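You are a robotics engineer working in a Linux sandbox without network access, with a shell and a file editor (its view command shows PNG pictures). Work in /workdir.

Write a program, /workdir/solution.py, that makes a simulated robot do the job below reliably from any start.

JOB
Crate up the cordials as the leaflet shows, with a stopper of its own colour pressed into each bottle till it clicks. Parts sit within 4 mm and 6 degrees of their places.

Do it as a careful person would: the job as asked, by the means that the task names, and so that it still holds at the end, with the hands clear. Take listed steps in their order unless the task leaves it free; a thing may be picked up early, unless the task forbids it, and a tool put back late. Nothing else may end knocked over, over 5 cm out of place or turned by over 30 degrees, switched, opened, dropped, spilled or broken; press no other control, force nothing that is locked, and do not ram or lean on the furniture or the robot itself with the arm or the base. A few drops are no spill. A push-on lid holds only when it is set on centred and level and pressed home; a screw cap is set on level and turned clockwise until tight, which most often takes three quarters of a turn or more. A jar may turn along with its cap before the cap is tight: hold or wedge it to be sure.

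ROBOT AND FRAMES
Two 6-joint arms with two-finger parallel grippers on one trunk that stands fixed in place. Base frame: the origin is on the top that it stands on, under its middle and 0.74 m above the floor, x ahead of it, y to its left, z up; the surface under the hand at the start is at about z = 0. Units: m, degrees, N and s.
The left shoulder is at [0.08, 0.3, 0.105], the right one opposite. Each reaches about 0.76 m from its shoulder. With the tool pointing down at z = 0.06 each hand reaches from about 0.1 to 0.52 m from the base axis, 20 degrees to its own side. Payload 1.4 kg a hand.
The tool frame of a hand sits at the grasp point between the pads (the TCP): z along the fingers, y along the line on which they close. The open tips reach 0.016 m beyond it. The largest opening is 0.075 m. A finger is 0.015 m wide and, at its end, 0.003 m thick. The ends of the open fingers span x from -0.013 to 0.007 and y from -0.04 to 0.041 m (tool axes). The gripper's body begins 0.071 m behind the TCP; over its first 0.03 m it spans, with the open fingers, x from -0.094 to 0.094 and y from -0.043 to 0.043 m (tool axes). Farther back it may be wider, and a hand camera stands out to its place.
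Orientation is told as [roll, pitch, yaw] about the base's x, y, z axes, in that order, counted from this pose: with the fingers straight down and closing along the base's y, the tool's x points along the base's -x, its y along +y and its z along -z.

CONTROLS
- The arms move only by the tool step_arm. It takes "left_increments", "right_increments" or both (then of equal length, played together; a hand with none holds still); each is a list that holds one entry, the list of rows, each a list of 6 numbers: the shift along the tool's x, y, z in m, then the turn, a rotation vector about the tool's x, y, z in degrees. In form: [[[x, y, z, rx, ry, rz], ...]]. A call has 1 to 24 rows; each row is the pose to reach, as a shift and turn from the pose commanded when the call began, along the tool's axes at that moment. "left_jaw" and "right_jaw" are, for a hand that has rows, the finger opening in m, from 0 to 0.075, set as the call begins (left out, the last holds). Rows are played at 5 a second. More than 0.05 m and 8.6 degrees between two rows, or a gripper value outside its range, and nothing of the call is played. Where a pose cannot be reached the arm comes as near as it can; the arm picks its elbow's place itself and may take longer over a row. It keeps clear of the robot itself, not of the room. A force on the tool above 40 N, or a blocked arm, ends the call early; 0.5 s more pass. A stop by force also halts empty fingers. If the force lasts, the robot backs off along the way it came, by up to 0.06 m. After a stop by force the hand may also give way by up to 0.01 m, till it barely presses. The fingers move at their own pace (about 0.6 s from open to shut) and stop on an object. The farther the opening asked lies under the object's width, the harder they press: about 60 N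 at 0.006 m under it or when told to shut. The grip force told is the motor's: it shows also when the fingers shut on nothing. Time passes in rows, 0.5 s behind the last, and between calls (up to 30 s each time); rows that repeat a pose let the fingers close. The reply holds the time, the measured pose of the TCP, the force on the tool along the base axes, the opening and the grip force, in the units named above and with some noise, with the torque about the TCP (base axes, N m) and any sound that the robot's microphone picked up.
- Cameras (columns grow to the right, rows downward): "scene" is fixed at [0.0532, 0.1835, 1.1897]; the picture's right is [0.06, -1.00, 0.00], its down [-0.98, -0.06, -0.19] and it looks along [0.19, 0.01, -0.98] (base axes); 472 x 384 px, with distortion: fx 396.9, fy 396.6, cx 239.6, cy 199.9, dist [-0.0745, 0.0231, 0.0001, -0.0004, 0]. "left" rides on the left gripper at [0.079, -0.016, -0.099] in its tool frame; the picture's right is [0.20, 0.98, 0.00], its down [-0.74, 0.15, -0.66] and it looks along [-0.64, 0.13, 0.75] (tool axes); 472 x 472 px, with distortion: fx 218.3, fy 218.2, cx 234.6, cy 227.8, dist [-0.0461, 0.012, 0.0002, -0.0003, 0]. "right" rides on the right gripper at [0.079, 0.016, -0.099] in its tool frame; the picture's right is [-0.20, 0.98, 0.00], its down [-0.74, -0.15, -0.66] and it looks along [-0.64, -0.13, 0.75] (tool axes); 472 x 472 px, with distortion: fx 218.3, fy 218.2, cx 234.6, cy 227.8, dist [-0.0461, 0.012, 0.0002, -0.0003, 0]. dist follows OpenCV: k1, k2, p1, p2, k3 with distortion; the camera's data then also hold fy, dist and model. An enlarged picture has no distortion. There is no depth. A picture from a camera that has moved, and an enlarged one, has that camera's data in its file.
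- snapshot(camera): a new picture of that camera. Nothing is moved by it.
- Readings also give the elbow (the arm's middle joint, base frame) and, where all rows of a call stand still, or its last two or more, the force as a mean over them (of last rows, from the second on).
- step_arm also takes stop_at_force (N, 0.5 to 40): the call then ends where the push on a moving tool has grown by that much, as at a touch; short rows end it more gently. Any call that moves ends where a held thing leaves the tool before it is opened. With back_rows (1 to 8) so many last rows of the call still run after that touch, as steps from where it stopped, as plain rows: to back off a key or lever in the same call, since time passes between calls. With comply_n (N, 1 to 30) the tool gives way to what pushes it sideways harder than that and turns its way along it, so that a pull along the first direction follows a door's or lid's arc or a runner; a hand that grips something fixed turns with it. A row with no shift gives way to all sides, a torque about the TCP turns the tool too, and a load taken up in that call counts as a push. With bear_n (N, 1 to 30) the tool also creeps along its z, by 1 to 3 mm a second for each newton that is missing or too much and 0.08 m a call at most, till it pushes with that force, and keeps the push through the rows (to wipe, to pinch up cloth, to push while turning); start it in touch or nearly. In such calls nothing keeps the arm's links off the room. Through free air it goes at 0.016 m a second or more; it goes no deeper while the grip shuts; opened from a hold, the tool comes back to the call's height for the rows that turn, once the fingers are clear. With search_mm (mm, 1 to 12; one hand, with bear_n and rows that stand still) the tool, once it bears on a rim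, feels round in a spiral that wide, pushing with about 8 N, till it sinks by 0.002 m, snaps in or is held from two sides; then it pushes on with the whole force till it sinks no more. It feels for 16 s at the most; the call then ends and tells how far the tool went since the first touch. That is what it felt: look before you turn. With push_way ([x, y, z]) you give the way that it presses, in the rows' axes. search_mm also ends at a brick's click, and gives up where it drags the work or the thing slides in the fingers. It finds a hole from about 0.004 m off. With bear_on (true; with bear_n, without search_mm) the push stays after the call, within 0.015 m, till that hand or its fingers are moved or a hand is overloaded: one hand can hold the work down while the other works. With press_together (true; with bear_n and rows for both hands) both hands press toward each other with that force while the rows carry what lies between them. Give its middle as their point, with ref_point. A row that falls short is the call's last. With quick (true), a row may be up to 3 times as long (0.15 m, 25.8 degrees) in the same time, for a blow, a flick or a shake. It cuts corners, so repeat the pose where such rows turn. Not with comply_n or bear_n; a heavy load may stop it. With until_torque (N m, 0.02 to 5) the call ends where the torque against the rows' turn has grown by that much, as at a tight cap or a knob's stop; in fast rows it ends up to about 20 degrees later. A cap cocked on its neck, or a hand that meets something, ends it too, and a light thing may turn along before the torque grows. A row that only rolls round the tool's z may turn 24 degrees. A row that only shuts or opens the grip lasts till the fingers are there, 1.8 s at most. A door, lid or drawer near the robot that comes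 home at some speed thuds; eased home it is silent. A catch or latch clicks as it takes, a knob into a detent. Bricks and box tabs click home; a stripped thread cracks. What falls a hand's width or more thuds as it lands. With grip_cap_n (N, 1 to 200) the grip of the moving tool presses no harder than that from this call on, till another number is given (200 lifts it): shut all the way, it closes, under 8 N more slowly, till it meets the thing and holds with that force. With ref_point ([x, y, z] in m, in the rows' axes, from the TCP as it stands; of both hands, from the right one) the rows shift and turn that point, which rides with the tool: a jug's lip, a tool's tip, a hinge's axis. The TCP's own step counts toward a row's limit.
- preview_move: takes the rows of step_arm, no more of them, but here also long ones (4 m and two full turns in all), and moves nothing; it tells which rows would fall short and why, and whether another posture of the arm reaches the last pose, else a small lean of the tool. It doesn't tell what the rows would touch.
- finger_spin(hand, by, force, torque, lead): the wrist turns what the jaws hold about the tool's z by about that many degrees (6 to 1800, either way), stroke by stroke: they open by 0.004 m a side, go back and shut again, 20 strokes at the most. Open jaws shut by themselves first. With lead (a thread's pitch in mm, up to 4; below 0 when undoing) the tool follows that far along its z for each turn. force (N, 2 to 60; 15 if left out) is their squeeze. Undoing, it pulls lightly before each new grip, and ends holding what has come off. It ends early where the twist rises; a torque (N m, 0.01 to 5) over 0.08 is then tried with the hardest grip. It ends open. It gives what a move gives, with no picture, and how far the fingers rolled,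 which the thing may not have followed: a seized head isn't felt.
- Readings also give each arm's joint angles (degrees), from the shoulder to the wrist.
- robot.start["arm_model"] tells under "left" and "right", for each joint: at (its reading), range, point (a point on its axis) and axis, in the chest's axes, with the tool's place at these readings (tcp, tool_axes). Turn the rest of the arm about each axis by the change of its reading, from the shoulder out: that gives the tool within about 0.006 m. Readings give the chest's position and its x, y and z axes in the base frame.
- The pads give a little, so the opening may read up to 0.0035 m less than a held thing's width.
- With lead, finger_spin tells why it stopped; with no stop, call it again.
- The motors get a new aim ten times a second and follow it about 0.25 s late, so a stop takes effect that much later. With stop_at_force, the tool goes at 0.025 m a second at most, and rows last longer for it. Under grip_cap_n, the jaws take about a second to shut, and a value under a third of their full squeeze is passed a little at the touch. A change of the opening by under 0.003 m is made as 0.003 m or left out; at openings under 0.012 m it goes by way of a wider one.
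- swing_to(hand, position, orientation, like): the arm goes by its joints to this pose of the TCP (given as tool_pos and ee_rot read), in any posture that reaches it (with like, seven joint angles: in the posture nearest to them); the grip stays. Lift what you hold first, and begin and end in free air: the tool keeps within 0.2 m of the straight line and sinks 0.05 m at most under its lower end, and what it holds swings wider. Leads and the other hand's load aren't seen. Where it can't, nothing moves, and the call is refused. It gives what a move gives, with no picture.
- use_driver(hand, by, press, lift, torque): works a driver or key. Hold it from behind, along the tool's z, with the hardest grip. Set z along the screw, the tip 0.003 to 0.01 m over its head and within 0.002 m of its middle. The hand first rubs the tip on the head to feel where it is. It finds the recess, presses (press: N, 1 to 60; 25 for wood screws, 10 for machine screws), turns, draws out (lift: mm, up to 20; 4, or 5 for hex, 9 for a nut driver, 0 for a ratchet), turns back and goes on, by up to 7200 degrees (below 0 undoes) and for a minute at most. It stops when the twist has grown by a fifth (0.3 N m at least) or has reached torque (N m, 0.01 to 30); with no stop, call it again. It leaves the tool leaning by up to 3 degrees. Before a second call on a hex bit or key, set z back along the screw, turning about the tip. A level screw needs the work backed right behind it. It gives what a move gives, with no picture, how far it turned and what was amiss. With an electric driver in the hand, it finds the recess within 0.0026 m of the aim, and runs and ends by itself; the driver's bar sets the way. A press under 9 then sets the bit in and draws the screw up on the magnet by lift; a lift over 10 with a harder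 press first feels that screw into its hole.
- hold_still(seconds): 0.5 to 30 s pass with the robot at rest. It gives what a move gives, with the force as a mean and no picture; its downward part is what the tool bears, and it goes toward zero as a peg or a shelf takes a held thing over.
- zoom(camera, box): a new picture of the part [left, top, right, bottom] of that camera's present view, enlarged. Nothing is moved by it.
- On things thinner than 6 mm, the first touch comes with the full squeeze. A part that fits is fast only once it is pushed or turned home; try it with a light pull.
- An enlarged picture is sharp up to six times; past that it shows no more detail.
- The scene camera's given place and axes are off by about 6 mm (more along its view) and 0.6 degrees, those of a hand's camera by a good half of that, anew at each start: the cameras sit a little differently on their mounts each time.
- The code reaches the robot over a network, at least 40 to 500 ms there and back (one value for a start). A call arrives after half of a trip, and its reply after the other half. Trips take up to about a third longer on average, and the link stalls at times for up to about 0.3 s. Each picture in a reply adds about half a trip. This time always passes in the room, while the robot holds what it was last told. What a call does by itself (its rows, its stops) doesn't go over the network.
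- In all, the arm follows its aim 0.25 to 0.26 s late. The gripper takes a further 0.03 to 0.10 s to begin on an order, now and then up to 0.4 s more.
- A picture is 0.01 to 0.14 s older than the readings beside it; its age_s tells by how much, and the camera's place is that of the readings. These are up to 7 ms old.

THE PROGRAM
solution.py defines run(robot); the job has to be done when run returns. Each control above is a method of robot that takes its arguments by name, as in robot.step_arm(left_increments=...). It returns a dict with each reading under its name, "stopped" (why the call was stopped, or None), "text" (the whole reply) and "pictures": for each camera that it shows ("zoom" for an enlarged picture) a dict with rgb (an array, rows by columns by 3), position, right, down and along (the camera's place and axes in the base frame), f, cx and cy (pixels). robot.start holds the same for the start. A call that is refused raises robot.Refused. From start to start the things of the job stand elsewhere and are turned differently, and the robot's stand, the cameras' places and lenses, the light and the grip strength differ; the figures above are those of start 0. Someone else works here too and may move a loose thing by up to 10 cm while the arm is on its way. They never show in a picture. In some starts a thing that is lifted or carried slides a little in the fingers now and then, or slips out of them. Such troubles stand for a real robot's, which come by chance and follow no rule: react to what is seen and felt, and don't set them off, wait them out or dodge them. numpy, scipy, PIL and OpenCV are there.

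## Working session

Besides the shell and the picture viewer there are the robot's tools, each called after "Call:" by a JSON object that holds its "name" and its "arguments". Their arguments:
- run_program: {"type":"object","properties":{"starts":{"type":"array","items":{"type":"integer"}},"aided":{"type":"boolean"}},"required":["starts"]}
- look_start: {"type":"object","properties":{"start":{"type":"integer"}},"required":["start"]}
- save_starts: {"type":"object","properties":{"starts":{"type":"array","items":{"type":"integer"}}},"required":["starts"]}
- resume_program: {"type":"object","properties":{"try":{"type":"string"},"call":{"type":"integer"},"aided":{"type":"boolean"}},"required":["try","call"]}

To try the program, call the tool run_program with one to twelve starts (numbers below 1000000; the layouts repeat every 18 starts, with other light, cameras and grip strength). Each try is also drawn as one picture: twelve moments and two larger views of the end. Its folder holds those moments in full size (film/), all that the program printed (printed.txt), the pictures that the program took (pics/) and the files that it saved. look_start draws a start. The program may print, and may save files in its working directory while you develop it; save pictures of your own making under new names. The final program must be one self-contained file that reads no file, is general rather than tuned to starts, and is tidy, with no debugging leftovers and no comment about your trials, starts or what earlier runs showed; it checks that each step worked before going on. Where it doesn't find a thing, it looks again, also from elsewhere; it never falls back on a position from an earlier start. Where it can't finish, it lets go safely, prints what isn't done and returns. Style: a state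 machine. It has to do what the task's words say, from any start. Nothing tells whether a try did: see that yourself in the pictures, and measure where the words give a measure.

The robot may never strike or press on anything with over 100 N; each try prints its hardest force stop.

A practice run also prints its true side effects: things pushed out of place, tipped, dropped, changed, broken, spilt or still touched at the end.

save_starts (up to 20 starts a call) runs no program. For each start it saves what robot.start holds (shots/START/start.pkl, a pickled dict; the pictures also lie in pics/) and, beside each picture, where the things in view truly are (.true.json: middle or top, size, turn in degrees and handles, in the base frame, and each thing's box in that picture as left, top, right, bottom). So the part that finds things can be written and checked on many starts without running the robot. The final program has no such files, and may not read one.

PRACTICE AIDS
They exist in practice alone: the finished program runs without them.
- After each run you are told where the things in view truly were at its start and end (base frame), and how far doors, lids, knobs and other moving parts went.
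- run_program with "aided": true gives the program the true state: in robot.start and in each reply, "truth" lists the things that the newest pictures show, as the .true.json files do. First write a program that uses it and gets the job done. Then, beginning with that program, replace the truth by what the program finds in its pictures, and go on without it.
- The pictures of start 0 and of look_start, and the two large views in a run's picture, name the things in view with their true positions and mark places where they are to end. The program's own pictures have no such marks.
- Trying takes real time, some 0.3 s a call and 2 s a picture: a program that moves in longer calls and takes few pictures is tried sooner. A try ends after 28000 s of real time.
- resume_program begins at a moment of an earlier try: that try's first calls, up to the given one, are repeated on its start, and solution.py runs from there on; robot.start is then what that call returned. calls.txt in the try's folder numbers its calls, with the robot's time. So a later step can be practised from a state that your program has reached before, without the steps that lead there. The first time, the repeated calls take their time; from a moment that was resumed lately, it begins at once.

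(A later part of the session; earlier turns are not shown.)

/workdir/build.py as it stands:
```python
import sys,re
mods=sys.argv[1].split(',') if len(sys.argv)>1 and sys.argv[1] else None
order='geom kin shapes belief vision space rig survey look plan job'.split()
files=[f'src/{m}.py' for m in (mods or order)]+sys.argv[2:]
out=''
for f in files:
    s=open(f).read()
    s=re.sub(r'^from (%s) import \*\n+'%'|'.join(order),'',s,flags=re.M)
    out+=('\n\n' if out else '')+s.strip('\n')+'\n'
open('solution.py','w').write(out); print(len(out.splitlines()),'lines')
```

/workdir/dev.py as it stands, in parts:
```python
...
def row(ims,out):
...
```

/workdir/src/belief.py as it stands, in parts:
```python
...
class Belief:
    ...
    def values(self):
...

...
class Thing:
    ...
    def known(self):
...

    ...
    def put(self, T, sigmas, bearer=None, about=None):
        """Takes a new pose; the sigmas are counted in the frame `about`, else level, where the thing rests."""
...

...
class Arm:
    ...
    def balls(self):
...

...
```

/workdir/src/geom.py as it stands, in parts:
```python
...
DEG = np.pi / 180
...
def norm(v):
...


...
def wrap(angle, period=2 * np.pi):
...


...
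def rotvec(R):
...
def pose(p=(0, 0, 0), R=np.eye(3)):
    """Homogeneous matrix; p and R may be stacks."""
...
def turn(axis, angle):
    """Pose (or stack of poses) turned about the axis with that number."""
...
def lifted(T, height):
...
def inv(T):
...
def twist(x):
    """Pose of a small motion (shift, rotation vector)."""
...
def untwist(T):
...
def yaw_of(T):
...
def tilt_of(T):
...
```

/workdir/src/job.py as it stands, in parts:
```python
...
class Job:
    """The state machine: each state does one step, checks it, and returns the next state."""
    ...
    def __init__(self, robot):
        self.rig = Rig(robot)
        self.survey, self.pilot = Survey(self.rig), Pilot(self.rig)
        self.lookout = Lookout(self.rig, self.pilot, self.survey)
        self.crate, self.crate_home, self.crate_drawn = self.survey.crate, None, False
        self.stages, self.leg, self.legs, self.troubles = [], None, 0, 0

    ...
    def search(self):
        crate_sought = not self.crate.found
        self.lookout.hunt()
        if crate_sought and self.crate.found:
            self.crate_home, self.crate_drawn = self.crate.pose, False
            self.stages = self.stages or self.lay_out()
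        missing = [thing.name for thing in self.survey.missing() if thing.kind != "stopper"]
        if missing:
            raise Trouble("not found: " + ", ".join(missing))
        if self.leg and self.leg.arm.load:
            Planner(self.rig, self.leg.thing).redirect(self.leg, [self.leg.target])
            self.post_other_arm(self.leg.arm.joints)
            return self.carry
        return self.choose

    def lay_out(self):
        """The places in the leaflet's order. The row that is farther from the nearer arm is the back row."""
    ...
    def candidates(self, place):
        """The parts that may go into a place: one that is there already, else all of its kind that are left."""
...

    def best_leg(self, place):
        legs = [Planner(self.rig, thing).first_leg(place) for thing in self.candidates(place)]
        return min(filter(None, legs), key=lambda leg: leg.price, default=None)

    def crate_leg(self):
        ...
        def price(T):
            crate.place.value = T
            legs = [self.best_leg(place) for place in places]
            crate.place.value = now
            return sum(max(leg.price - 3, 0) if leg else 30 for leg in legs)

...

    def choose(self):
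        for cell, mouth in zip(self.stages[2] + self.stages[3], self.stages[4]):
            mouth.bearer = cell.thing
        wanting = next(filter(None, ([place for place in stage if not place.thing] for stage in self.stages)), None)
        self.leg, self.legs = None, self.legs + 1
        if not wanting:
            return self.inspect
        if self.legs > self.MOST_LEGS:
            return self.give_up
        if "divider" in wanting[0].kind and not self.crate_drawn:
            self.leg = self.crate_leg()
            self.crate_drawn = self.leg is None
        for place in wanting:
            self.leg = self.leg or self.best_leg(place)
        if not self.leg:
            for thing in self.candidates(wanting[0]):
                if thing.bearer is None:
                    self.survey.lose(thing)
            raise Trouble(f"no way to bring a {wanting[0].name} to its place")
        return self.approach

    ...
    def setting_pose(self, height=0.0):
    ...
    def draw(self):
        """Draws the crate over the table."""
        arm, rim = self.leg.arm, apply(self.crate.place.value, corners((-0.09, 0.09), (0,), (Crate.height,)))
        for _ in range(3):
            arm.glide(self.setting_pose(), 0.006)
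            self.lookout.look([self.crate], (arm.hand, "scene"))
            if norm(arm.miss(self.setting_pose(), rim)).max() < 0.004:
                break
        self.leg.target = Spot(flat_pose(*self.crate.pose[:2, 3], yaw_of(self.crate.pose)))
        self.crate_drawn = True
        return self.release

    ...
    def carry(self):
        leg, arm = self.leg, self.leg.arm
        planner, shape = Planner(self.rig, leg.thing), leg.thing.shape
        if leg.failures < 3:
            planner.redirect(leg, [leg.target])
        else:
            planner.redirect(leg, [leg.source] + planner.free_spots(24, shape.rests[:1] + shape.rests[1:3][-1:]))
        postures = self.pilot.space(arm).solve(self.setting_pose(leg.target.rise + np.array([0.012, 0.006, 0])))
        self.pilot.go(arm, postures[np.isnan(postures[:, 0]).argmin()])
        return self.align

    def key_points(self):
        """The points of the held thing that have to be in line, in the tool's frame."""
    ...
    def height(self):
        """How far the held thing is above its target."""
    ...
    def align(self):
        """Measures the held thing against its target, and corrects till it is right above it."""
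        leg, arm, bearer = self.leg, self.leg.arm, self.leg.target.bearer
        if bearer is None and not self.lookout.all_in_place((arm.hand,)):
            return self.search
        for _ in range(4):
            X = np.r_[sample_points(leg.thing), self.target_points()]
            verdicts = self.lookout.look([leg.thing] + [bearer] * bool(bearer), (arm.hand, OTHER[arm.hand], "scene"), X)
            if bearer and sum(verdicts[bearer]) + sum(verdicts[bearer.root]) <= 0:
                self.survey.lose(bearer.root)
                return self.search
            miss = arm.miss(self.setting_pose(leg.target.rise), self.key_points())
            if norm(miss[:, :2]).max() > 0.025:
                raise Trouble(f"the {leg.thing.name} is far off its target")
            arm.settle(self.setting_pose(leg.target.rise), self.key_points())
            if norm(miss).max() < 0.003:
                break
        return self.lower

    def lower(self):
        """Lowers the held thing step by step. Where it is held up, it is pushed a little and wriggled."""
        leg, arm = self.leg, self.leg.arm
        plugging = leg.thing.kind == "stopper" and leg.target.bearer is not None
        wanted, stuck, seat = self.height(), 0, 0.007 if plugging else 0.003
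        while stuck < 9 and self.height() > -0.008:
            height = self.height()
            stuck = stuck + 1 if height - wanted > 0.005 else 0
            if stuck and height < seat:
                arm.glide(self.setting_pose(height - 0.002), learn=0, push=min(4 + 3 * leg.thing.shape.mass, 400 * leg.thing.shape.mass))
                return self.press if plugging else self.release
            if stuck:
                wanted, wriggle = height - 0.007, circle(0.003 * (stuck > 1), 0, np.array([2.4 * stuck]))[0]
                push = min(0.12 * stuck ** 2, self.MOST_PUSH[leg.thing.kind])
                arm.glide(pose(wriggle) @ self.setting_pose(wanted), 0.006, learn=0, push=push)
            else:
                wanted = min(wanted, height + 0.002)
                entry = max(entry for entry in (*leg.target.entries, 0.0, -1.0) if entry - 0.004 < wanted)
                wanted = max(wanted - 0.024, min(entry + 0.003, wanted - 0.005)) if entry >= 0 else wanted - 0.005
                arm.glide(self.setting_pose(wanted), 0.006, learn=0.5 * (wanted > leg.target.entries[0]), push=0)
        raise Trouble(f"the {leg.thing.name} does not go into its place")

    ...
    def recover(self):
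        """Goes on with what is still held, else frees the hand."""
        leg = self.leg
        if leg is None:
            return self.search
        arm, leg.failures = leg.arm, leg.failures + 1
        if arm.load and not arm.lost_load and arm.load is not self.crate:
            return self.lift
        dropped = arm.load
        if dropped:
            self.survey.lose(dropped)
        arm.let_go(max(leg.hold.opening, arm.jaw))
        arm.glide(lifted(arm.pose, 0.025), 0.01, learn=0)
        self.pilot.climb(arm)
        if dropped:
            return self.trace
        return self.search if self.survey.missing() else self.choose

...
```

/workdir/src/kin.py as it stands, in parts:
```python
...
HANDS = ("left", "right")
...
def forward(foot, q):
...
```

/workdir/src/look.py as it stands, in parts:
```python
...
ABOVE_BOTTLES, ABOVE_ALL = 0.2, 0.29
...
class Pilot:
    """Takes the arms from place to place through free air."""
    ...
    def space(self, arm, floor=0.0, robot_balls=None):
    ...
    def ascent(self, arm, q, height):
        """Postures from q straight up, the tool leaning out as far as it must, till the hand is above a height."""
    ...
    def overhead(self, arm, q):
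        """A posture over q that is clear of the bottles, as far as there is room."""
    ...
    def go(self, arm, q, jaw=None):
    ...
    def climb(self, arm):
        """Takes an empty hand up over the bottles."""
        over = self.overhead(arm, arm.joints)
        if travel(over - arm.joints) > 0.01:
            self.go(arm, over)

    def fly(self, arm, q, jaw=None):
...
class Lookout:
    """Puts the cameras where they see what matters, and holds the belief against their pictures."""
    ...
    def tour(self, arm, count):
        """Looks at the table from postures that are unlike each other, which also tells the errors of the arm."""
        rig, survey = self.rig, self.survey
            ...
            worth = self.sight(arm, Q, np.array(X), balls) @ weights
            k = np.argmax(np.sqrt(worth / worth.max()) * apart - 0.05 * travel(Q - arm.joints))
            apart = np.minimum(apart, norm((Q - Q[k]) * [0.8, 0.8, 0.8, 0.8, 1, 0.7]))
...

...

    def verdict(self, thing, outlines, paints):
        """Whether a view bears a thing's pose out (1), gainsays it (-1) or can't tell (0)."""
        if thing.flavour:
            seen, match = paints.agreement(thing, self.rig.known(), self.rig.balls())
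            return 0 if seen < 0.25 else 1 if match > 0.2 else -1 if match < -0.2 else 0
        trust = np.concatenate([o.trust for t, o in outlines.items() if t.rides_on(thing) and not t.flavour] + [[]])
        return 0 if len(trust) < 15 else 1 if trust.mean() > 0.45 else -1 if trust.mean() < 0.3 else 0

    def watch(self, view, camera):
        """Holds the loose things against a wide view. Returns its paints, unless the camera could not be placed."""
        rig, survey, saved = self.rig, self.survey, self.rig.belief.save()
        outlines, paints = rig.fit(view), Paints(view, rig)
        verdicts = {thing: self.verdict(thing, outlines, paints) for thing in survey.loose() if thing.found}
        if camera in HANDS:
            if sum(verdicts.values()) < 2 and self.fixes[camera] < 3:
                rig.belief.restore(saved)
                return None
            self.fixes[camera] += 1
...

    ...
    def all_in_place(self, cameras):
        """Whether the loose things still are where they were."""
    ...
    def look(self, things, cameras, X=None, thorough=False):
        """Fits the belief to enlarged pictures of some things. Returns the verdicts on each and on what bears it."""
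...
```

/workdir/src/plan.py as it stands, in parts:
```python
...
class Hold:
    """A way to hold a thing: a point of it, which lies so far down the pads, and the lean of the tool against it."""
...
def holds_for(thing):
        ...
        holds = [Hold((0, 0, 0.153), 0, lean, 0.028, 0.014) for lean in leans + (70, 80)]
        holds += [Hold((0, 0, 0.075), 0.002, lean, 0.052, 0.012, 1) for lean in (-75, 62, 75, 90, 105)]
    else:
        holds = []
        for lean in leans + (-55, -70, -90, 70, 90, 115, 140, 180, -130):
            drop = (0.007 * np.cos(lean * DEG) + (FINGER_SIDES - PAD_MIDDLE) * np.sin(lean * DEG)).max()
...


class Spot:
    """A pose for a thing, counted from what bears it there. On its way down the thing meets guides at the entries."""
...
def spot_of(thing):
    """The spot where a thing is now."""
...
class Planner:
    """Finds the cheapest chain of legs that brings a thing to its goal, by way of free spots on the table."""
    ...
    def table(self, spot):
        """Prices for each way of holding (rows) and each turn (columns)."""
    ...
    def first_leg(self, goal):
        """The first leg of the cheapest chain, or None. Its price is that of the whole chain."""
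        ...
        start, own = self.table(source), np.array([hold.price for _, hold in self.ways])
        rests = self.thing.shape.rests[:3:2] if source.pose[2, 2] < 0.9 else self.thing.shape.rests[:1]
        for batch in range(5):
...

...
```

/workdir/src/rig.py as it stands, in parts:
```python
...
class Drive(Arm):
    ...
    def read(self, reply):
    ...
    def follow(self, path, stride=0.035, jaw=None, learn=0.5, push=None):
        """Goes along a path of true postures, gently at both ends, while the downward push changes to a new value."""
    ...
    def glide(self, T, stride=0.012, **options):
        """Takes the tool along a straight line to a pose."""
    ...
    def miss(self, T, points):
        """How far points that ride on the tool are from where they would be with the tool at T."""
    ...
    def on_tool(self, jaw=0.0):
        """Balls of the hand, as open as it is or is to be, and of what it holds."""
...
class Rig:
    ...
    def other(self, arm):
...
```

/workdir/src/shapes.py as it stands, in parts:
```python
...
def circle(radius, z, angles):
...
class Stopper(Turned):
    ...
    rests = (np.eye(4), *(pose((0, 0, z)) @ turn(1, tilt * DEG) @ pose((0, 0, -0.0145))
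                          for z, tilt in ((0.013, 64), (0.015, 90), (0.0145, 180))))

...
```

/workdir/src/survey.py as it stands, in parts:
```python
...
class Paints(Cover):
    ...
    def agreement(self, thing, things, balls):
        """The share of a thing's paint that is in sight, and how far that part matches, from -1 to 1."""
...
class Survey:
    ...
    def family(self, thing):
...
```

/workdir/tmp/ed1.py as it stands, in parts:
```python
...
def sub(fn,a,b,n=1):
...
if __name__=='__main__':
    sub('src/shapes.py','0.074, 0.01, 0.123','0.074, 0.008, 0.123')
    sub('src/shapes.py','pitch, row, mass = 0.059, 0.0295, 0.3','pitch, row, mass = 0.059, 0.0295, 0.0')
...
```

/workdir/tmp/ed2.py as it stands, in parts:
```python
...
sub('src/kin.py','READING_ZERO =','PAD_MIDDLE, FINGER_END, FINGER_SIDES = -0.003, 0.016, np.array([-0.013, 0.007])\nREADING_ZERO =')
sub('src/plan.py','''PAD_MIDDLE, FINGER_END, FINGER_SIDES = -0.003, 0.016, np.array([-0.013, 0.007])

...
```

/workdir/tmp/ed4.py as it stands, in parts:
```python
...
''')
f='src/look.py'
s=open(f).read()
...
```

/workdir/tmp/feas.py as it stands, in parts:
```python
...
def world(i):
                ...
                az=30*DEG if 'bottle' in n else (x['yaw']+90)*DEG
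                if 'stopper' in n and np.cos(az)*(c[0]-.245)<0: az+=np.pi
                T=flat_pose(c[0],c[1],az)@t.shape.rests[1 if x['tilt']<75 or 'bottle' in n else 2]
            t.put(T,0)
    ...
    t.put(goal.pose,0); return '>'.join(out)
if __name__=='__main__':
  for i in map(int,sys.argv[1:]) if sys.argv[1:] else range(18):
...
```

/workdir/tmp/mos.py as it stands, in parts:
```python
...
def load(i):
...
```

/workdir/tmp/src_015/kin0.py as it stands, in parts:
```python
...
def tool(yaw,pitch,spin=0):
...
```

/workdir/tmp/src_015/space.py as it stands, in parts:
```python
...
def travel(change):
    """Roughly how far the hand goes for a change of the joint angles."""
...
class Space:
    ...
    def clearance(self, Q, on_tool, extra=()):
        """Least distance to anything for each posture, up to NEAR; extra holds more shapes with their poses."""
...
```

```bash
cd /workdir; cat > tmp/ed6.py <<'E'
from ed1 import sub
f='src/look.py'
sub(f,'''        """Takes an empty hand up over the bottles."""
        over = self.overhead(arm, arm.joints)
        if travel(over - arm.joints) > 0.01:
            self.go(arm, over)
''','''        """Takes an empty hand straight up over the bottles, as far as there is room."""
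        path = self.ascent(arm, arm.joints, ABOVE_BOTTLES)
        room = self.space(arm).clearance(path, arm.on_tool())
        path = path[:(room < min(room[0], 0.008) - 0.001).argmax() or None]
        if len(path) > 1:
            arm.follow(path, 0.04)
''')
sub(f,'np.sqrt(worth / worth.max())','np.sqrt(worth / (worth.max() + 1e-9))')
s=open(f).read()
a=s.index('    def verdict'); b=s.index('    def watch')
s=s[:a]+'''    def verdict(self, thing, outlines, paints):
        """Whether a view bears a thing's pose out (1), gainsays it (-1) or can't tell (0)."""
        def judged(value, low, high):
            return int(value > high) - int(value < low)

        parts, votes = [thing] if thing.flavour else self.survey.family(thing), 0
        for part in parts:
            if part.flavour:
                seen, match = paints.agreement(part, self.rig.known(), self.rig.balls())
                if seen > 0.25:
                    votes += judged(match, -0.2, 0.2)
                elif part is thing and part in outlines and len(outlines[part].edge) > 40:
                    votes += judged(outlines[part].support, 0.17, 0.33)
        wood = np.concatenate([outlines[part].trust for part in parts if part in outlines and not part.flavour] + [[]])
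        return int(np.sign(votes + (2 * judged(wood.mean(), 0.3, 0.45) if len(wood) > 15 else 0)))

'''+s[b:]
open(f,'w').write(s)
f='src/job.py'
sub(f,'''        if bearer is None and not self.lookout.all_in_place((arm.hand,)):''','''        if not self.lookout.all_in_place(("scene",) if bearer else ("scene", arm.hand)):''')
sub(f,'sum(verdicts[bearer.root]) <= 0','sum(verdicts[bearer.root]) < 0')
sub(f,'''        wanted, stuck, seat = self.height(), 0, 0.007 if plugging else 0.003
''','''        wanted, stuck = self.height(), 0
''')
sub(f,'''height < seat:
                arm.glide(self.setting_pose(height - 0.002), learn=0, push=min(4 + 3 * leg.thing.shape.mass, 400 * leg.thing.shape.mass))''','''height < 0.007:
                arm.glide(self.setting_pose(height - 0.002), learn=0, push=5)''')
sub(f,'''        arm.glide(lifted(arm.pose, 0.025), 0.01, learn=0)
''','')
E
PYTHONPATH=tmp ./py tmp/ed6.py
cat > tmp/feas3.py <<'E'
from feas import *
import job as J
from job import *
def make(i):
    rig,S=world(i); j=Job.__new__(Job); j.rig,j.survey,j.crate=rig,S,S.crate; j.pilot=Pilot(rig); j.lookout=Lookout(rig,j.pilot,S)
    j.crate_home,j.crate_drawn,j.leg,j.legs,j.troubles=S.crate.pose,False,None,0,0; j.stages=j.lay_out(); return j
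if __name__=='__main__':
  for i in map(int,sys.argv[1:]) if sys.argv[1:] else range(18):
    j=make(i); out=[]; t0=time.time()
    while True:
        try: st=j.choose()
        except Trouble as e: out.append('XXX '+str(e)); break
        if st!=j.approach: break
        l=j.leg; lean=np.arccos(-(l.target.pose@l.setting@l.hold.tool)[2,2])/DEG
        s='%s%.0f(%.1f)'%(l.arm.hand[0].upper(),lean,l.price)
        if l.thing is j.crate: d=l.target.pose; s='CRATE %s d%s yaw%.0f [%.0fs]'%(s,((d-j.crate_home)[:2,3]*1e3).round(),wrap(yaw_of(d)-yaw_of(j.crate_home))/DEG,time.time()-t0); j.crate_drawn=True
        l.thing.put(l.target.pose@l.setting,0,l.target.bearer)
        if isinstance(l.target,Place): l.target.thing=l.thing; s+=' '
        else: s+='>'
        out.append(s)
    print(i,'%.0fs'%(time.time()-t0),''.join(out),flush=True)
E
(./py tmp/feas3.py 0 1 2 3 4 5 6 7 8 > tmp/f1.txt 2>&1 &  ./py tmp/feas3.py 9 10 11 12 13 14 15 16 17 > tmp/f2.txt 2>&1; wait); cat tmp/f1.txt tmp/f2.txt
```

```text
0 3s L20(0.4) L20(7.0) L20(4.6) L36(0.6) L28(0.4) L28(0.5) L60(2.3) L44(1.4) L44(1.4) L44(1.1) L28(0.6) L28(0.5) L28(0.6) L36(1.0) L40(4.3) 
1 14s CRATE L36(0.8) d[-26.  26.] yaw12 [12s]>L44(3.2) L44(5.9) L28(2.8) L60(1.8) L52(1.5) R52(1.3) L70(1.8) L70(3.8) L52(1.9) L52(2.7) L44(1.8) R44(1.0) L44(1.3) L44(1.2) L36(0.7) 
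2 7s L28(1.0) L36(2.6) L52(4.5) R36(0.6) R36(0.7) R36(0.8) R44(1.0) R36(1.1) XXX no way to bring a rhubarb bottle to its place
3 3s L28(1.6) L36(3.1) L28(1.9) R36(0.6) L36(0.9) L80(2.0) R44(1.0) R36(2.0) L80(2.3) R36(0.7) L36(0.7) L28(0.5) R28(0.4) L70(4.1) R36(0.7) 
4 3s R60(3.0) L36(1.5) L36(1.6) R36(0.6) R36(0.6) R36(0.6) R36(0.9) R44(1.1) R44(1.1) R28(0.6) L52(2.3) R28(0.4) R28(0.5) L90(3.6) R28(0.5) 
5 6s CRATE L10(0.1) d[0. 0.] yaw12 [5s]>L20(0.4) L44(5.0) L28(2.4) L36(0.7) L44(1.0) L28(0.4) L60(2.0) L52(1.6) R52(4.6) L36(0.7) L28(0.5) R36(0.9) L36(1.5) L25(4.3) L44(1.1) 
6 2s L20(1.3) L28(1.1) L28(1.1) L36(0.6) L36(0.8) L36(1.2) L28(0.6) L36(1.1) L44(1.2) L28(0.9) L28(0.7) L28(0.9) L28(0.9) L44(1.4) L44(2.3) 
7 4s L36(2.4) L20(1.3) L20(1.7) L36(0.6) L36(0.8) L36(1.0) L28(0.4) L52(1.8) L60(2.2) L28(0.4) L28(0.5) L28(0.6) R52(2.0) L28(0.5) R25(12.9)>L90(3.3) 
8 2s L28(1.5) L52(3.5) L36(3.3) R44(1.0) R36(0.7) R36(0.7) R60(1.8) R80(2.1) R44(1.1) R44(1.0) L36(0.7) R28(0.5) R36(0.7) R28(0.5) L52(2.4) 
9 3s L25(4.5) L20(1.6) L28(2.2) L28(0.5) L36(0.8) L36(0.9) L44(1.0) L60(2.1) L44(1.2) L28(0.5) L28(0.6) L28(0.5) L28(0.6) L10(5.3)>L28(0.5) L20(1.3) 
10 2s L20(0.7) L36(2.3) L28(1.5) R36(0.7) L36(0.7) L60(1.8) R28(0.6) L80(2.1) L80(2.1) R28(0.4) L28(0.6) L28(0.6) R28(0.5) R28(0.5) R36(1.3) 
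11 2s L20(0.5) L28(1.3) L20(1.3) L44(1.0) L36(0.7) L36(0.7) L80(1.8) R52(4.7) L52(1.6) L36(0.7) L28(0.5) L28(0.5) L28(0.5) L28(0.5) R36(1.1) 
12 2s R20(1.5) R28(0.9) R28(0.9) R28(0.5) R36(0.9) R36(1.3) R28(0.4) R36(1.2) R44(1.5) R28(0.5) R28(0.6) R28(0.6) R28(0.5) R20(1.4) XXX no way to bring a plum stopper to its place
13 8s CRATE R10(0.1) d[ 0. 37.] yaw-23 [6s]>L52(2.8) L36(1.6) L28(1.2) R36(0.7) R36(0.6) R28(0.4) L52(1.3) L80(2.0) R44(2.6) R28(1.0) R28(0.5) R28(0.4) R36(1.1) R28(1.0) L36(0.9) 
14 3s L28(1.5) L28(1.7) L28(1.8) R36(0.6) L44(1.0) L36(0.7) R44(1.0) R36(2.0) L44(1.1) R36(0.7) L36(0.9) L28(0.5) R90(3.5) L36(1.0) R36(0.7) 
15 3s L28(0.7) R28(1.0) R28(1.0) R36(0.6) R36(0.7) R36(0.8) R36(0.7) R44(1.1) R36(1.2) R28(0.5) R28(0.5) R28(0.5) R36(1.0) L36(0.8) L44(1.4) 
16 1s L44(1.5) R36(1.5) XXX no way to bring a short divider to its place
17 9s CRATE R36(0.8) d[-37.   0.] yaw23 [8s]>R44(2.5) R36(1.4) R44(1.8) R52(1.3) R52(1.4) R36(1.1) R44(1.2) R44(1.1) R36(1.1) R44(1.1) R36(1.0) R36(0.7) R44(1.5) R36(4.5) R28(0.4) 
```

```bash
cd /workdir; cat > tmp/ed7.py <<'E'
from ed1 import sub
f='src/job.py'
s=open(f).read()
a=s.index('    def best_leg'); b=s.index('    def choose')
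s=s[:a]+'''    def best_legs(self, place):
        """Legs for this place and for the next one of its kind, with the parts shared out in the cheapest way."""
        places = [place] + [other for other in self.places() if other.name == place.name and other is not place and not other.thing]
        planners = [Planner(self.rig, thing) for thing in self.candidates(place)]
        legs = [[planner.first_leg(goal) for goal in places[:len(planners)]] for planner in planners]
        choices = [[row[0]] + other[1:] for row, other in zip(legs, legs[::-1])]
        return min(choices, key=lambda choice: (choice[0] is None, sum(leg.price if leg else 30 for leg in choice)), default=[None])

    def crate_leg(self):
        """A short pull on the crate that brings the dividers' places within easy reach, where they are not."""
        crate, now = self.crate, self.crate.pose
        places = {place.name: place for place in self.stages[0] + self.stages[1] if not place.thing}.values()

        def price(T):
            crate.place.value = T
            legs = [leg for place in places for leg in self.best_legs(place)]
            crate.place.value = now
            return sum(max(leg.price - 3, 0) if leg else 30 for leg in legs)

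        least, best, planner = price(now) - 2.5, None, Planner(self.rig, crate)
        shifts = np.r_[np.zeros((1, 3)), circle(0.037, 0, np.radians([180, 135, -135, 90, -90]))]
        for T in [pose(shift) @ self.crate_home @ turn(2, yaw * DEG) for yaw in (0, 12, -12, 23, -23) for shift in shifts]:
            way = [now @ twist(untwist(inv(now) @ T) * share) for share in (0.35, 0.7, 1)]
            if least > 0 and min(map(planner.room, way)) > min(0.012, planner.room(now) - 0.002):
                cost = price(T)
                leg = planner.first_leg(Spot(T)) if cost < least else None
                if leg and cost + max(leg.price - 4, 0) < least:
                    least, best = cost + max(leg.price - 4, 0) - 0.3, leg
        return best

'''+s[b:]
open(f,'w').write(s)
sub(f,'''        if "divider" in wanting[0].kind and not self.crate_drawn:
            self.leg = self.crate_leg()
            self.crate_drawn = self.leg is None
''','''        if "divider" in wanting[0].kind:
            self.leg = self.crate_leg()
''')
sub(f,'self.best_leg(place)','self.best_legs(place)[0]')
sub(f,'''        self.crate_drawn = True
''','')
sub(f,'self.crate, self.crate_home, self.crate_drawn = self.survey.crate, None, False','self.crate, self.crate_home = self.survey.crate, None')
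sub(f,'self.crate_home, self.crate_drawn = self.crate.pose, False','self.crate_home = self.crate.pose')
E
PYTHONPATH=tmp ./py tmp/ed7.py; ./py tmp/feas3.py 0 16 & cat > tmp/q3.py <<'E'
from feas3 import *
j=make(2); t=next(t for t in j.rig.things if t.found and t.pose[2,2]<.5); print(t.name,t.middle,t.pose[:3,2])
P=Planner(j.rig,t); T=P.table(spot_of(t))
for (a,h),r in zip(P.ways,T):
    if np.isfinite(r).any(): print(a.hand,h.point,np.arctan2(h.tool[0,2],-h.tool[2,2])/DEG,r.min().round(1),np.isfinite(r).sum())
j=make(12); t=next(t for t in j.rig.things if t.found and t.pose[2,2]<.5); print(t.name,t.middle,t.pose[:3,2])
P=Planner(j.rig,t); T=P.table(spot_of(t))
for (a,h),r in zip(P.ways,T):
    if np.isfinite(r).any(): print(a.hand,h.point,np.arctan2(h.tool[0,2],-h.tool[2,2])/DEG,r.min().round(1),np.isfinite(r).sum())
E
PYTHONPATH=tmp ./py tmp/q3.py; wait; ./py tmp/mos.py 0 2
```

```text
0 4s L20(0.4) L20(7.0) L20(4.6) L36(0.6) L28(0.4) L28(0.5) L60(2.3) L44(1.4) L44(1.4) L44(1.1) L28(0.6) L28(0.5) L28(0.6) L36(1.0) L40(4.3) 
16 5s L44(1.5) R44(2.4) R44(5.6) R28(0.6) R36(0.8) R36(0.8) R28(0.4) R36(1.2) R44(1.2) R28(0.4) R28(0.5) R28(0.5) R28(0.4) R28(0.5) R28(0.8) Traceback (most recent call last):
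  File "/workdir/tmp/q3.py", line 1, in <module>
    from feas3 import *
  File "/workdir/tmp/feas3.py", line 1, in <module>
    from feas import *
  File "/workdir/tmp/feas.py", line 1, in <module>
    from dev import *
  File "/workdir/dev.py", line 2, in <module>
    import numpy as np, cv2, pickle, json, glob
ModuleNotFoundError: No module named 'cv2'
```

View /workdir/tmp/a.png

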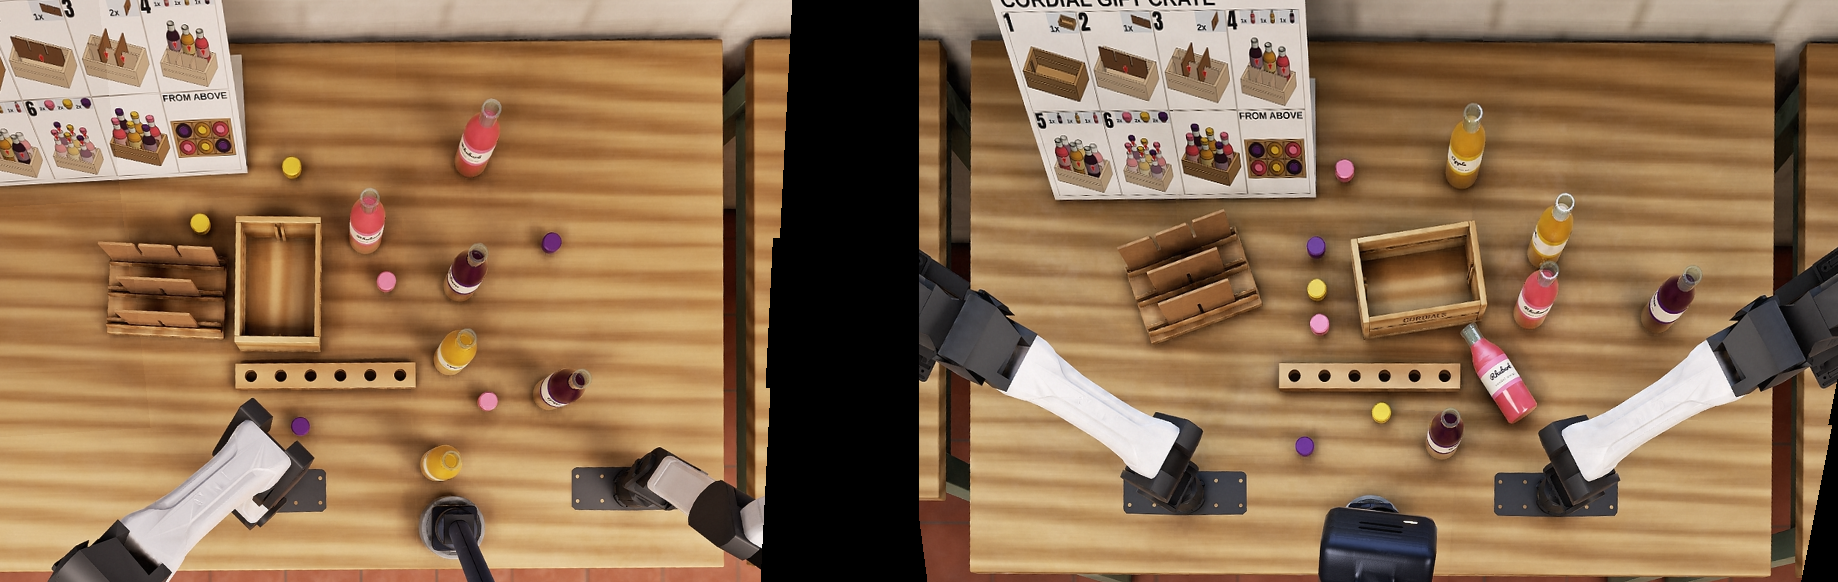

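```bash
cd /workdir; ./py tmp/q3.py
```

```text
rhubarb bottle [ 0.25  -0.198  0.026] [0.866 0.5   0.   ]
left [0.    0.    0.075] -75.0 3.1 1
left [0.    0.    0.075] 90.0 2.6 1
right [0.    0.    0.075] 90.0 0.6 2
right [0.    0.    0.075] 105.0 2.1 2
plum stopper [ 0.285 -0.178  0.013] [ 0.4494 -0.7784  0.4384]
```

```bash
cd /workdir; cat > tmp/ed8.py <<'E'
from ed1 import sub
f='src/plan.py'
sub(f,'''        holds += [Hold((0, 0, 0.075), 0.002, lean, 0.052, 0.012, 1) for lean in (-75, 62, 75, 90, 105)]''','''        holds += [Hold((0, 0, 0.085), 0.002, lean, 0.052, 0.012, 1) for lean in (-75, 55, 64, 73, 90, 105, 120)]''')
sub(f,'(-55, -70, -90, 70, 90, 115, 140, 180, -130)','(-55, -70, -90, -110, 70, 80, 90, 102, 115, 128, 145, 180, -135)')
sub(f,'rests = self.thing.shape.rests[:3:2] if source.pose[2, 2] < 0.9 else self.thing.shape.rests[:1]','rests = self.thing.shape.rests[:2 if source.pose[2, 2] < 0.9 else 1]')
sub('src/job.py','shape.rests[:1] + shape.rests[1:3][-1:]','shape.rests[:2]')
sub('src/shapes.py','((0.013, 64), (0.015, 90), (0.0145, 180))','((0.015, 90), (0.013, 64), (0.0145, 180))')
sub('tmp/feas.py',"1 if x['tilt']<75 or 'bottle' in n else 2","2 if x['tilt']<75 and 'stopper' in n else 1")
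sub('tmp/feas.py',"                if 'stopper' in n and np.cos(az)","                if i==12: az=-.1\n                if 'stopper' in n and np.cos(az)")
sub('src/job.py','np.radians([180, 135, -135, 90, -90])','np.radians([180, 135, -135, 90, -90, 0])')
E
./py tmp/ed8.py; ./py tmp/feas3.py 2 3 4 5 & ./py tmp/feas3.py 12 7 14 17; wait
```

```text
12 4s R20(1.5) R28(0.9) R28(0.9) R28(0.5) R36(0.9) R36(1.3) R28(0.4) R36(1.2) R44(1.5) R28(0.5) R28(0.6) R28(0.6) R28(0.4) R20(1.4) XXX no way to bring a plum stopper to its place
2 6s L28(1.0) L36(2.6) L52(4.5) R36(0.6) R44(1.0) R36(0.8) R15(10.6)>R80(2.4) R44(1.1) R44(1.2) L36(0.8) R28(0.5) R28(0.7) R44(2.1) L36(0.8) R28(0.5) 
7 5s L36(2.4) L20(1.7) L20(1.3) L36(0.6) L52(1.7) L36(1.0) L28(0.4) L44(1.1) L60(2.2) L28(0.4) L28(0.5) L28(0.6) R52(2.0) L28(0.5) R102(7.9) 
3 5s L28(1.6) L36(3.1) L28(1.9) R36(0.6) L36(0.9) R52(2.1) R36(0.7) R36(2.0) L80(2.3) R36(0.7) L36(0.7) L28(0.5) R28(0.5) L80(4.0) R36(0.7) 
14 5s L28(1.5) L28(1.7) L28(1.8) R36(0.6) L44(1.0) L36(0.7) R44(1.0) R36(2.0) L44(1.1) R36(0.7) L36(0.9) L28(0.5) R90(3.5) L36(1.0) L28(0.5) 
4 5s R60(3.0) L36(1.5) L36(1.5) R36(0.6) R36(0.6) R36(0.8) R36(0.8) R44(1.1) R44(1.1) R28(0.6) L52(2.3) R28(0.4) R28(0.5) L80(3.5) R28(0.5) 
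5 8s CRATE L10(0.1) d[0. 0.] yaw12 [4s]>L20(0.4) L44(5.0) L28(2.4) L36(0.7) L44(1.0) L28(0.4) L60(2.0) L52(1.6) R52(4.6) L44(1.1) L25(4.3) R36(0.9) L36(1.5) L28(0.5) L28(0.5) 
17 12s CRATE R36(0.8) d[-37.   0.] yaw23 [8s]>R44(2.5) R44(1.9) R28(1.3) R52(1.3) R52(1.4) R36(1.1) R44(1.2) R44(1.1) R36(1.1) R44(1.1) L70(3.8) R36(0.7) R44(1.5) R36(0.7) R28(0.4) 
```

```bash
cd /workdir; cat > tmp/trace.py <<'E'


# ---- dev trace
import functools as _ft, pickle as _pk, os as _os
np.set_printoptions(precision=1, suppress=True, linewidth=220)
_log = open('log.txt', 'w'); _S = {'t': 0, 'truth': [], 'job': None, 'n': 0, 'pic': 0, 'seen': {}, 'stop': None}; _marks = []; _verd = []
def note(*a): print('%4d %4.0fs' % (_S['n'], _S['t']), *a, file=_log, flush=True)
_FL = dict(purple='plum', yellow='apple', pink='rhubarb', plum='plum', apple='apple', rhubarb='rhubarb')
def _tname(x):
    n = x['name'].split(); return n[-1] if n[-1] in ('crate', 'rack', 'block', 'leaflet') else x['name'] if n[-1] == 'divider' else _FL.get(n[0], '') + ' ' + n[-1]
def _near(t):
    xs = [x for x in _S['truth'] if _tname(x) == t.name]
    return min(xs, key=lambda x: norm(x['centre'] - t.middle)) if xs and t.known else None
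def _err(t):
    x = _near(t); return '' if x is None else 'err%s tilt %.1f/%.0f' % ((t.middle - x['centre']) * 1e3, tilt_of(t.pose) / DEG, x.get('tilt', -1))
def _wrap(cls, name, after):
    f = getattr(cls, name)
    @_ft.wraps(f)
    def g(self, *a, **k):
        r = f(self, *a, **k); after(self, r, *a, **k); return r
    setattr(cls, name, g)
def _cam(rig, view): return next(n for n, l in rig.lenses.items() if l.camera == view.camera)
def _call(rig, r, name, **k):
    _S['n'] += 1; _S['t'] = r.get('time_s', _S['t']); _S['pic'] += len(r.get('pictures', {})); _S['force'] = {h: r.get(h + '_ft_force') for h in HANDS}
    if r.get('pictures') and 'truth' in r:
        _S['truth'] = r['truth']['things'] if isinstance(r['truth'], dict) else r['truth']
        for x in _S['truth']:
            old = _S['seen'].setdefault(x['name'], []); c = np.array(x['centre']); held = any(a.load and a.load.name == _tname(x) for a in rig.arms.values()) or _S['job'].leg and _S['job'].leg.thing.name == _tname(x) and _S['state'] in ('verify', 'release')
            if all(norm(c - o) > 0.007 for o in old):
                if _S['t'] > 100 and not held: note('TRUTH NEW', x['name'], c * 1e3, x.get('yaw'), x.get('tilt'))
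                old.append(c)
    if r.get('stopped'): note('STOPPED', r['stopped'][:150])
    for l in r['text'].splitlines():
        if any(w in l for w in ('sound', 'click', 'thud', 'heard', 'reach')): note('TEXT', l[:150])
_wrap(Rig, 'call', _call)
def _fit(rig, r, view, wanted=None, search=True):
    j = _S['job']; cam = _cam(rig, view)
    if wanted: return
    _marks.append((_S['n'], cam, {t.name + str(k): (o.uv, o.trust) for k, (t, o) in enumerate(r.items()) if hasattr(o, 'trust')}))
    if j.leg and view.focal[0] not in (rig.lenses[cam].focal[0],):
        ts = [j.leg.thing] + ([j.leg.target.bearer] if j.leg.target.bearer and j.leg.arm.load else [])
        s = ' | '.join('%s n%d s%.2f %s' % (t.kind, len(r[t].edge), r[t].support, _err(t)) for t in ts if t in r)
        if j.leg.arm.load: s += ' miss %s' % (j.leg.arm.miss(j.setting_pose(), j.key_points()).mean(0) * 1e3)
        note('  fit', cam, s)
    else: note('  fit', cam, ' '.join('%.2f' % o.support for o in r.values()))
_wrap(Rig, 'fit', _fit)
def _verdict(l, r, thing, outlines, paints):
    o = outlines.get(thing); x = _near(thing); a = paints.agreement(thing, l.rig.known(), l.rig.balls()) if thing.flavour else (0, 0)
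    _verd.append(dict(n=_S['n'], state=_S['state'], cam=_cam(l.rig, paints.view), f=paints.view.focal[0], name=thing.name, v=r, seen=a[0], match=a[1], ne=len(o.edge) if o else 0, sup=o.support if o else 0, err=None if x is None else thing.middle - x['centre'], tilt=(tilt_of(thing.pose) / DEG, x and x.get('tilt')), bearer=type(thing.bearer).__name__, pos=thing.middle))
    if r < 0: note('  NEG', thing.name, _cam(l.rig, paints.view), 'seen %.2f match %.2f' % a, 'n%d s%.2f' % (_verd[-1]['ne'], _verd[-1]['sup']), _err(thing))
_wrap(Lookout, 'verdict', _verdict)
_wrap(Lookout, 'better_pose', lambda l, r, t, *a: r is not None and note('  BETTER', t.name, untwist(inv(t.pose) @ r) * np.repeat([1e3, 1 / DEG], 3), _err(t)))
_wrap(Survey, 'accept', lambda s, r, t, T, view: note('  FOUND', t.name, _cam(s.rig, view), t.middle * 1e3, _err(t)))
_wrap(Survey, 'lose', lambda s, r, t: note('  LOST', t.name, t.middle * 1e3))
def _glide(arm, r, T, *a, **k):
    j = _S['job']; P = j.key_points() if arm.load else np.zeros((1, 3))
    note('    glide', arm.hand[0], 'miss', arm.miss(T, P).mean(0) * 1e3, 'h %.1f' % (j.height() * 1e3) if arm.load else '', 'push %.1f' % arm.push, 'F', np.round(_S['force'][arm.hand]), 'jaw %.1f' % (arm.jaw * 1e3), 'tilt %.1f' % (norm(rotvec((inv(T) @ arm.pose)[:3, :3])) / DEG))
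_wrap(Drive, 'glide', _glide)
_wrap(Pilot, 'go', lambda p, r, arm, q, *a, **k: note('   go', arm.hand, (q / DEG).round(), 'miss', arm.miss(forward(arm.foot.value, q), np.zeros((1, 3)))[0] * 1e3))
def _state(name):
    f = getattr(Job, name)
    @_ft.wraps(f)
    def g(self, *a):
        _S['job'] = self; l = self.leg; _S['state'] = name
        note(name.upper(), *([l.thing.name, l.thing.middle * 1e3, l.arm.hand, 'lean %.0f' % (np.arctan2(l.hold.tool[0, 2], -l.hold.tool[2, 2]) / DEG), l.hold.point * 1e3, 'price %.1f' % l.price, 'to', l.target.pose[:3, 3] * 1e3] if name == 'approach' else []))
        if name == 'choose' and not self.legs:
            for t in self.rig.things: note('  THING', t.name, t.middle * 1e3 if t.known else 'MISSING', _err(t), 'unproven' * (t in self.survey.unproven))
            for a_ in self.rig.arms.values(): note('   zero', a_.zero.value / DEG, 'mount', untwist(inv(a_.nominal_mount) @ a_.mount.value) * np.repeat([1e3, 1 / DEG], 3), 'sd', np.sqrt(np.diag(self.rig.belief.covariance)[a_.mount.rows][:3]) * 1e3)
        if name in ('choose', 'recover', 'search'):
            robot, self.rig.robot = self.rig.robot, None; _os.makedirs('ck', exist_ok=True)
            try: _pk.dump((name, _dump(self)), open('ck/%04d.pkl' % _S['n'], 'wb'))
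            except Exception as e: note('ck failed', repr(e))
            self.rig.robot = robot
        if _S['stop'] and _S['stop'](self, name): return None
        try: return f(self, *a)
        except Trouble as e: note('TROUBLE', e); raise
    setattr(Job, name, g)
class _P(_pk.Pickler):
    def persistent_id(s, o): return o.__name__ if isinstance(o, type) and globals().get(o.__name__) is o and o.__module__ == Job.__module__ else None
class _U(_pk.Unpickler):
    def persistent_load(s, n): return globals()[n]
def _dump(job):
    import io, zlib; b = io.BytesIO(); rgb = {n: l.rgb for n, l in job.rig.lenses.items()}
    for l in job.rig.lenses.values(): l.rgb = None
    try: _P(b, 4).dump(job)
    finally:
        for n, l in job.rig.lenses.items(): l.rgb = rgb[n]
    return zlib.compress(b.getvalue(), 1)
def _load(fn):
    import io, zlib; name, b = _pk.load(open(fn, 'rb')); return name, _U(io.BytesIO(zlib.decompress(b))).load()
for _n in 'prepare search choose approach reach grasp draw lift carry align lower press release verify recover trace inspect give_up report'.split():
    if hasattr(Job, _n): _state(_n)
_run0 = run
def run(robot):
    try: _run0(robot)
    finally:
        _pk.dump(_marks, open('marks.pkl', 'wb')); _pk.dump(_verd, open('verd.pkl', 'wb')); print('pictures', _S['pic'], 'time', _S['t'], 'rss', __import__('resource').getrusage(0).ru_maxrss // 1024)
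E
echo "_S['stop'] = lambda job, name: name == 'choose' or job.troubles" > tmp/stop1.py
./py build.py "" tmp/trace.py tmp/stop1.py tmp/recorder.py; ./py -c "import solution"
```

```text
2534 lines
```

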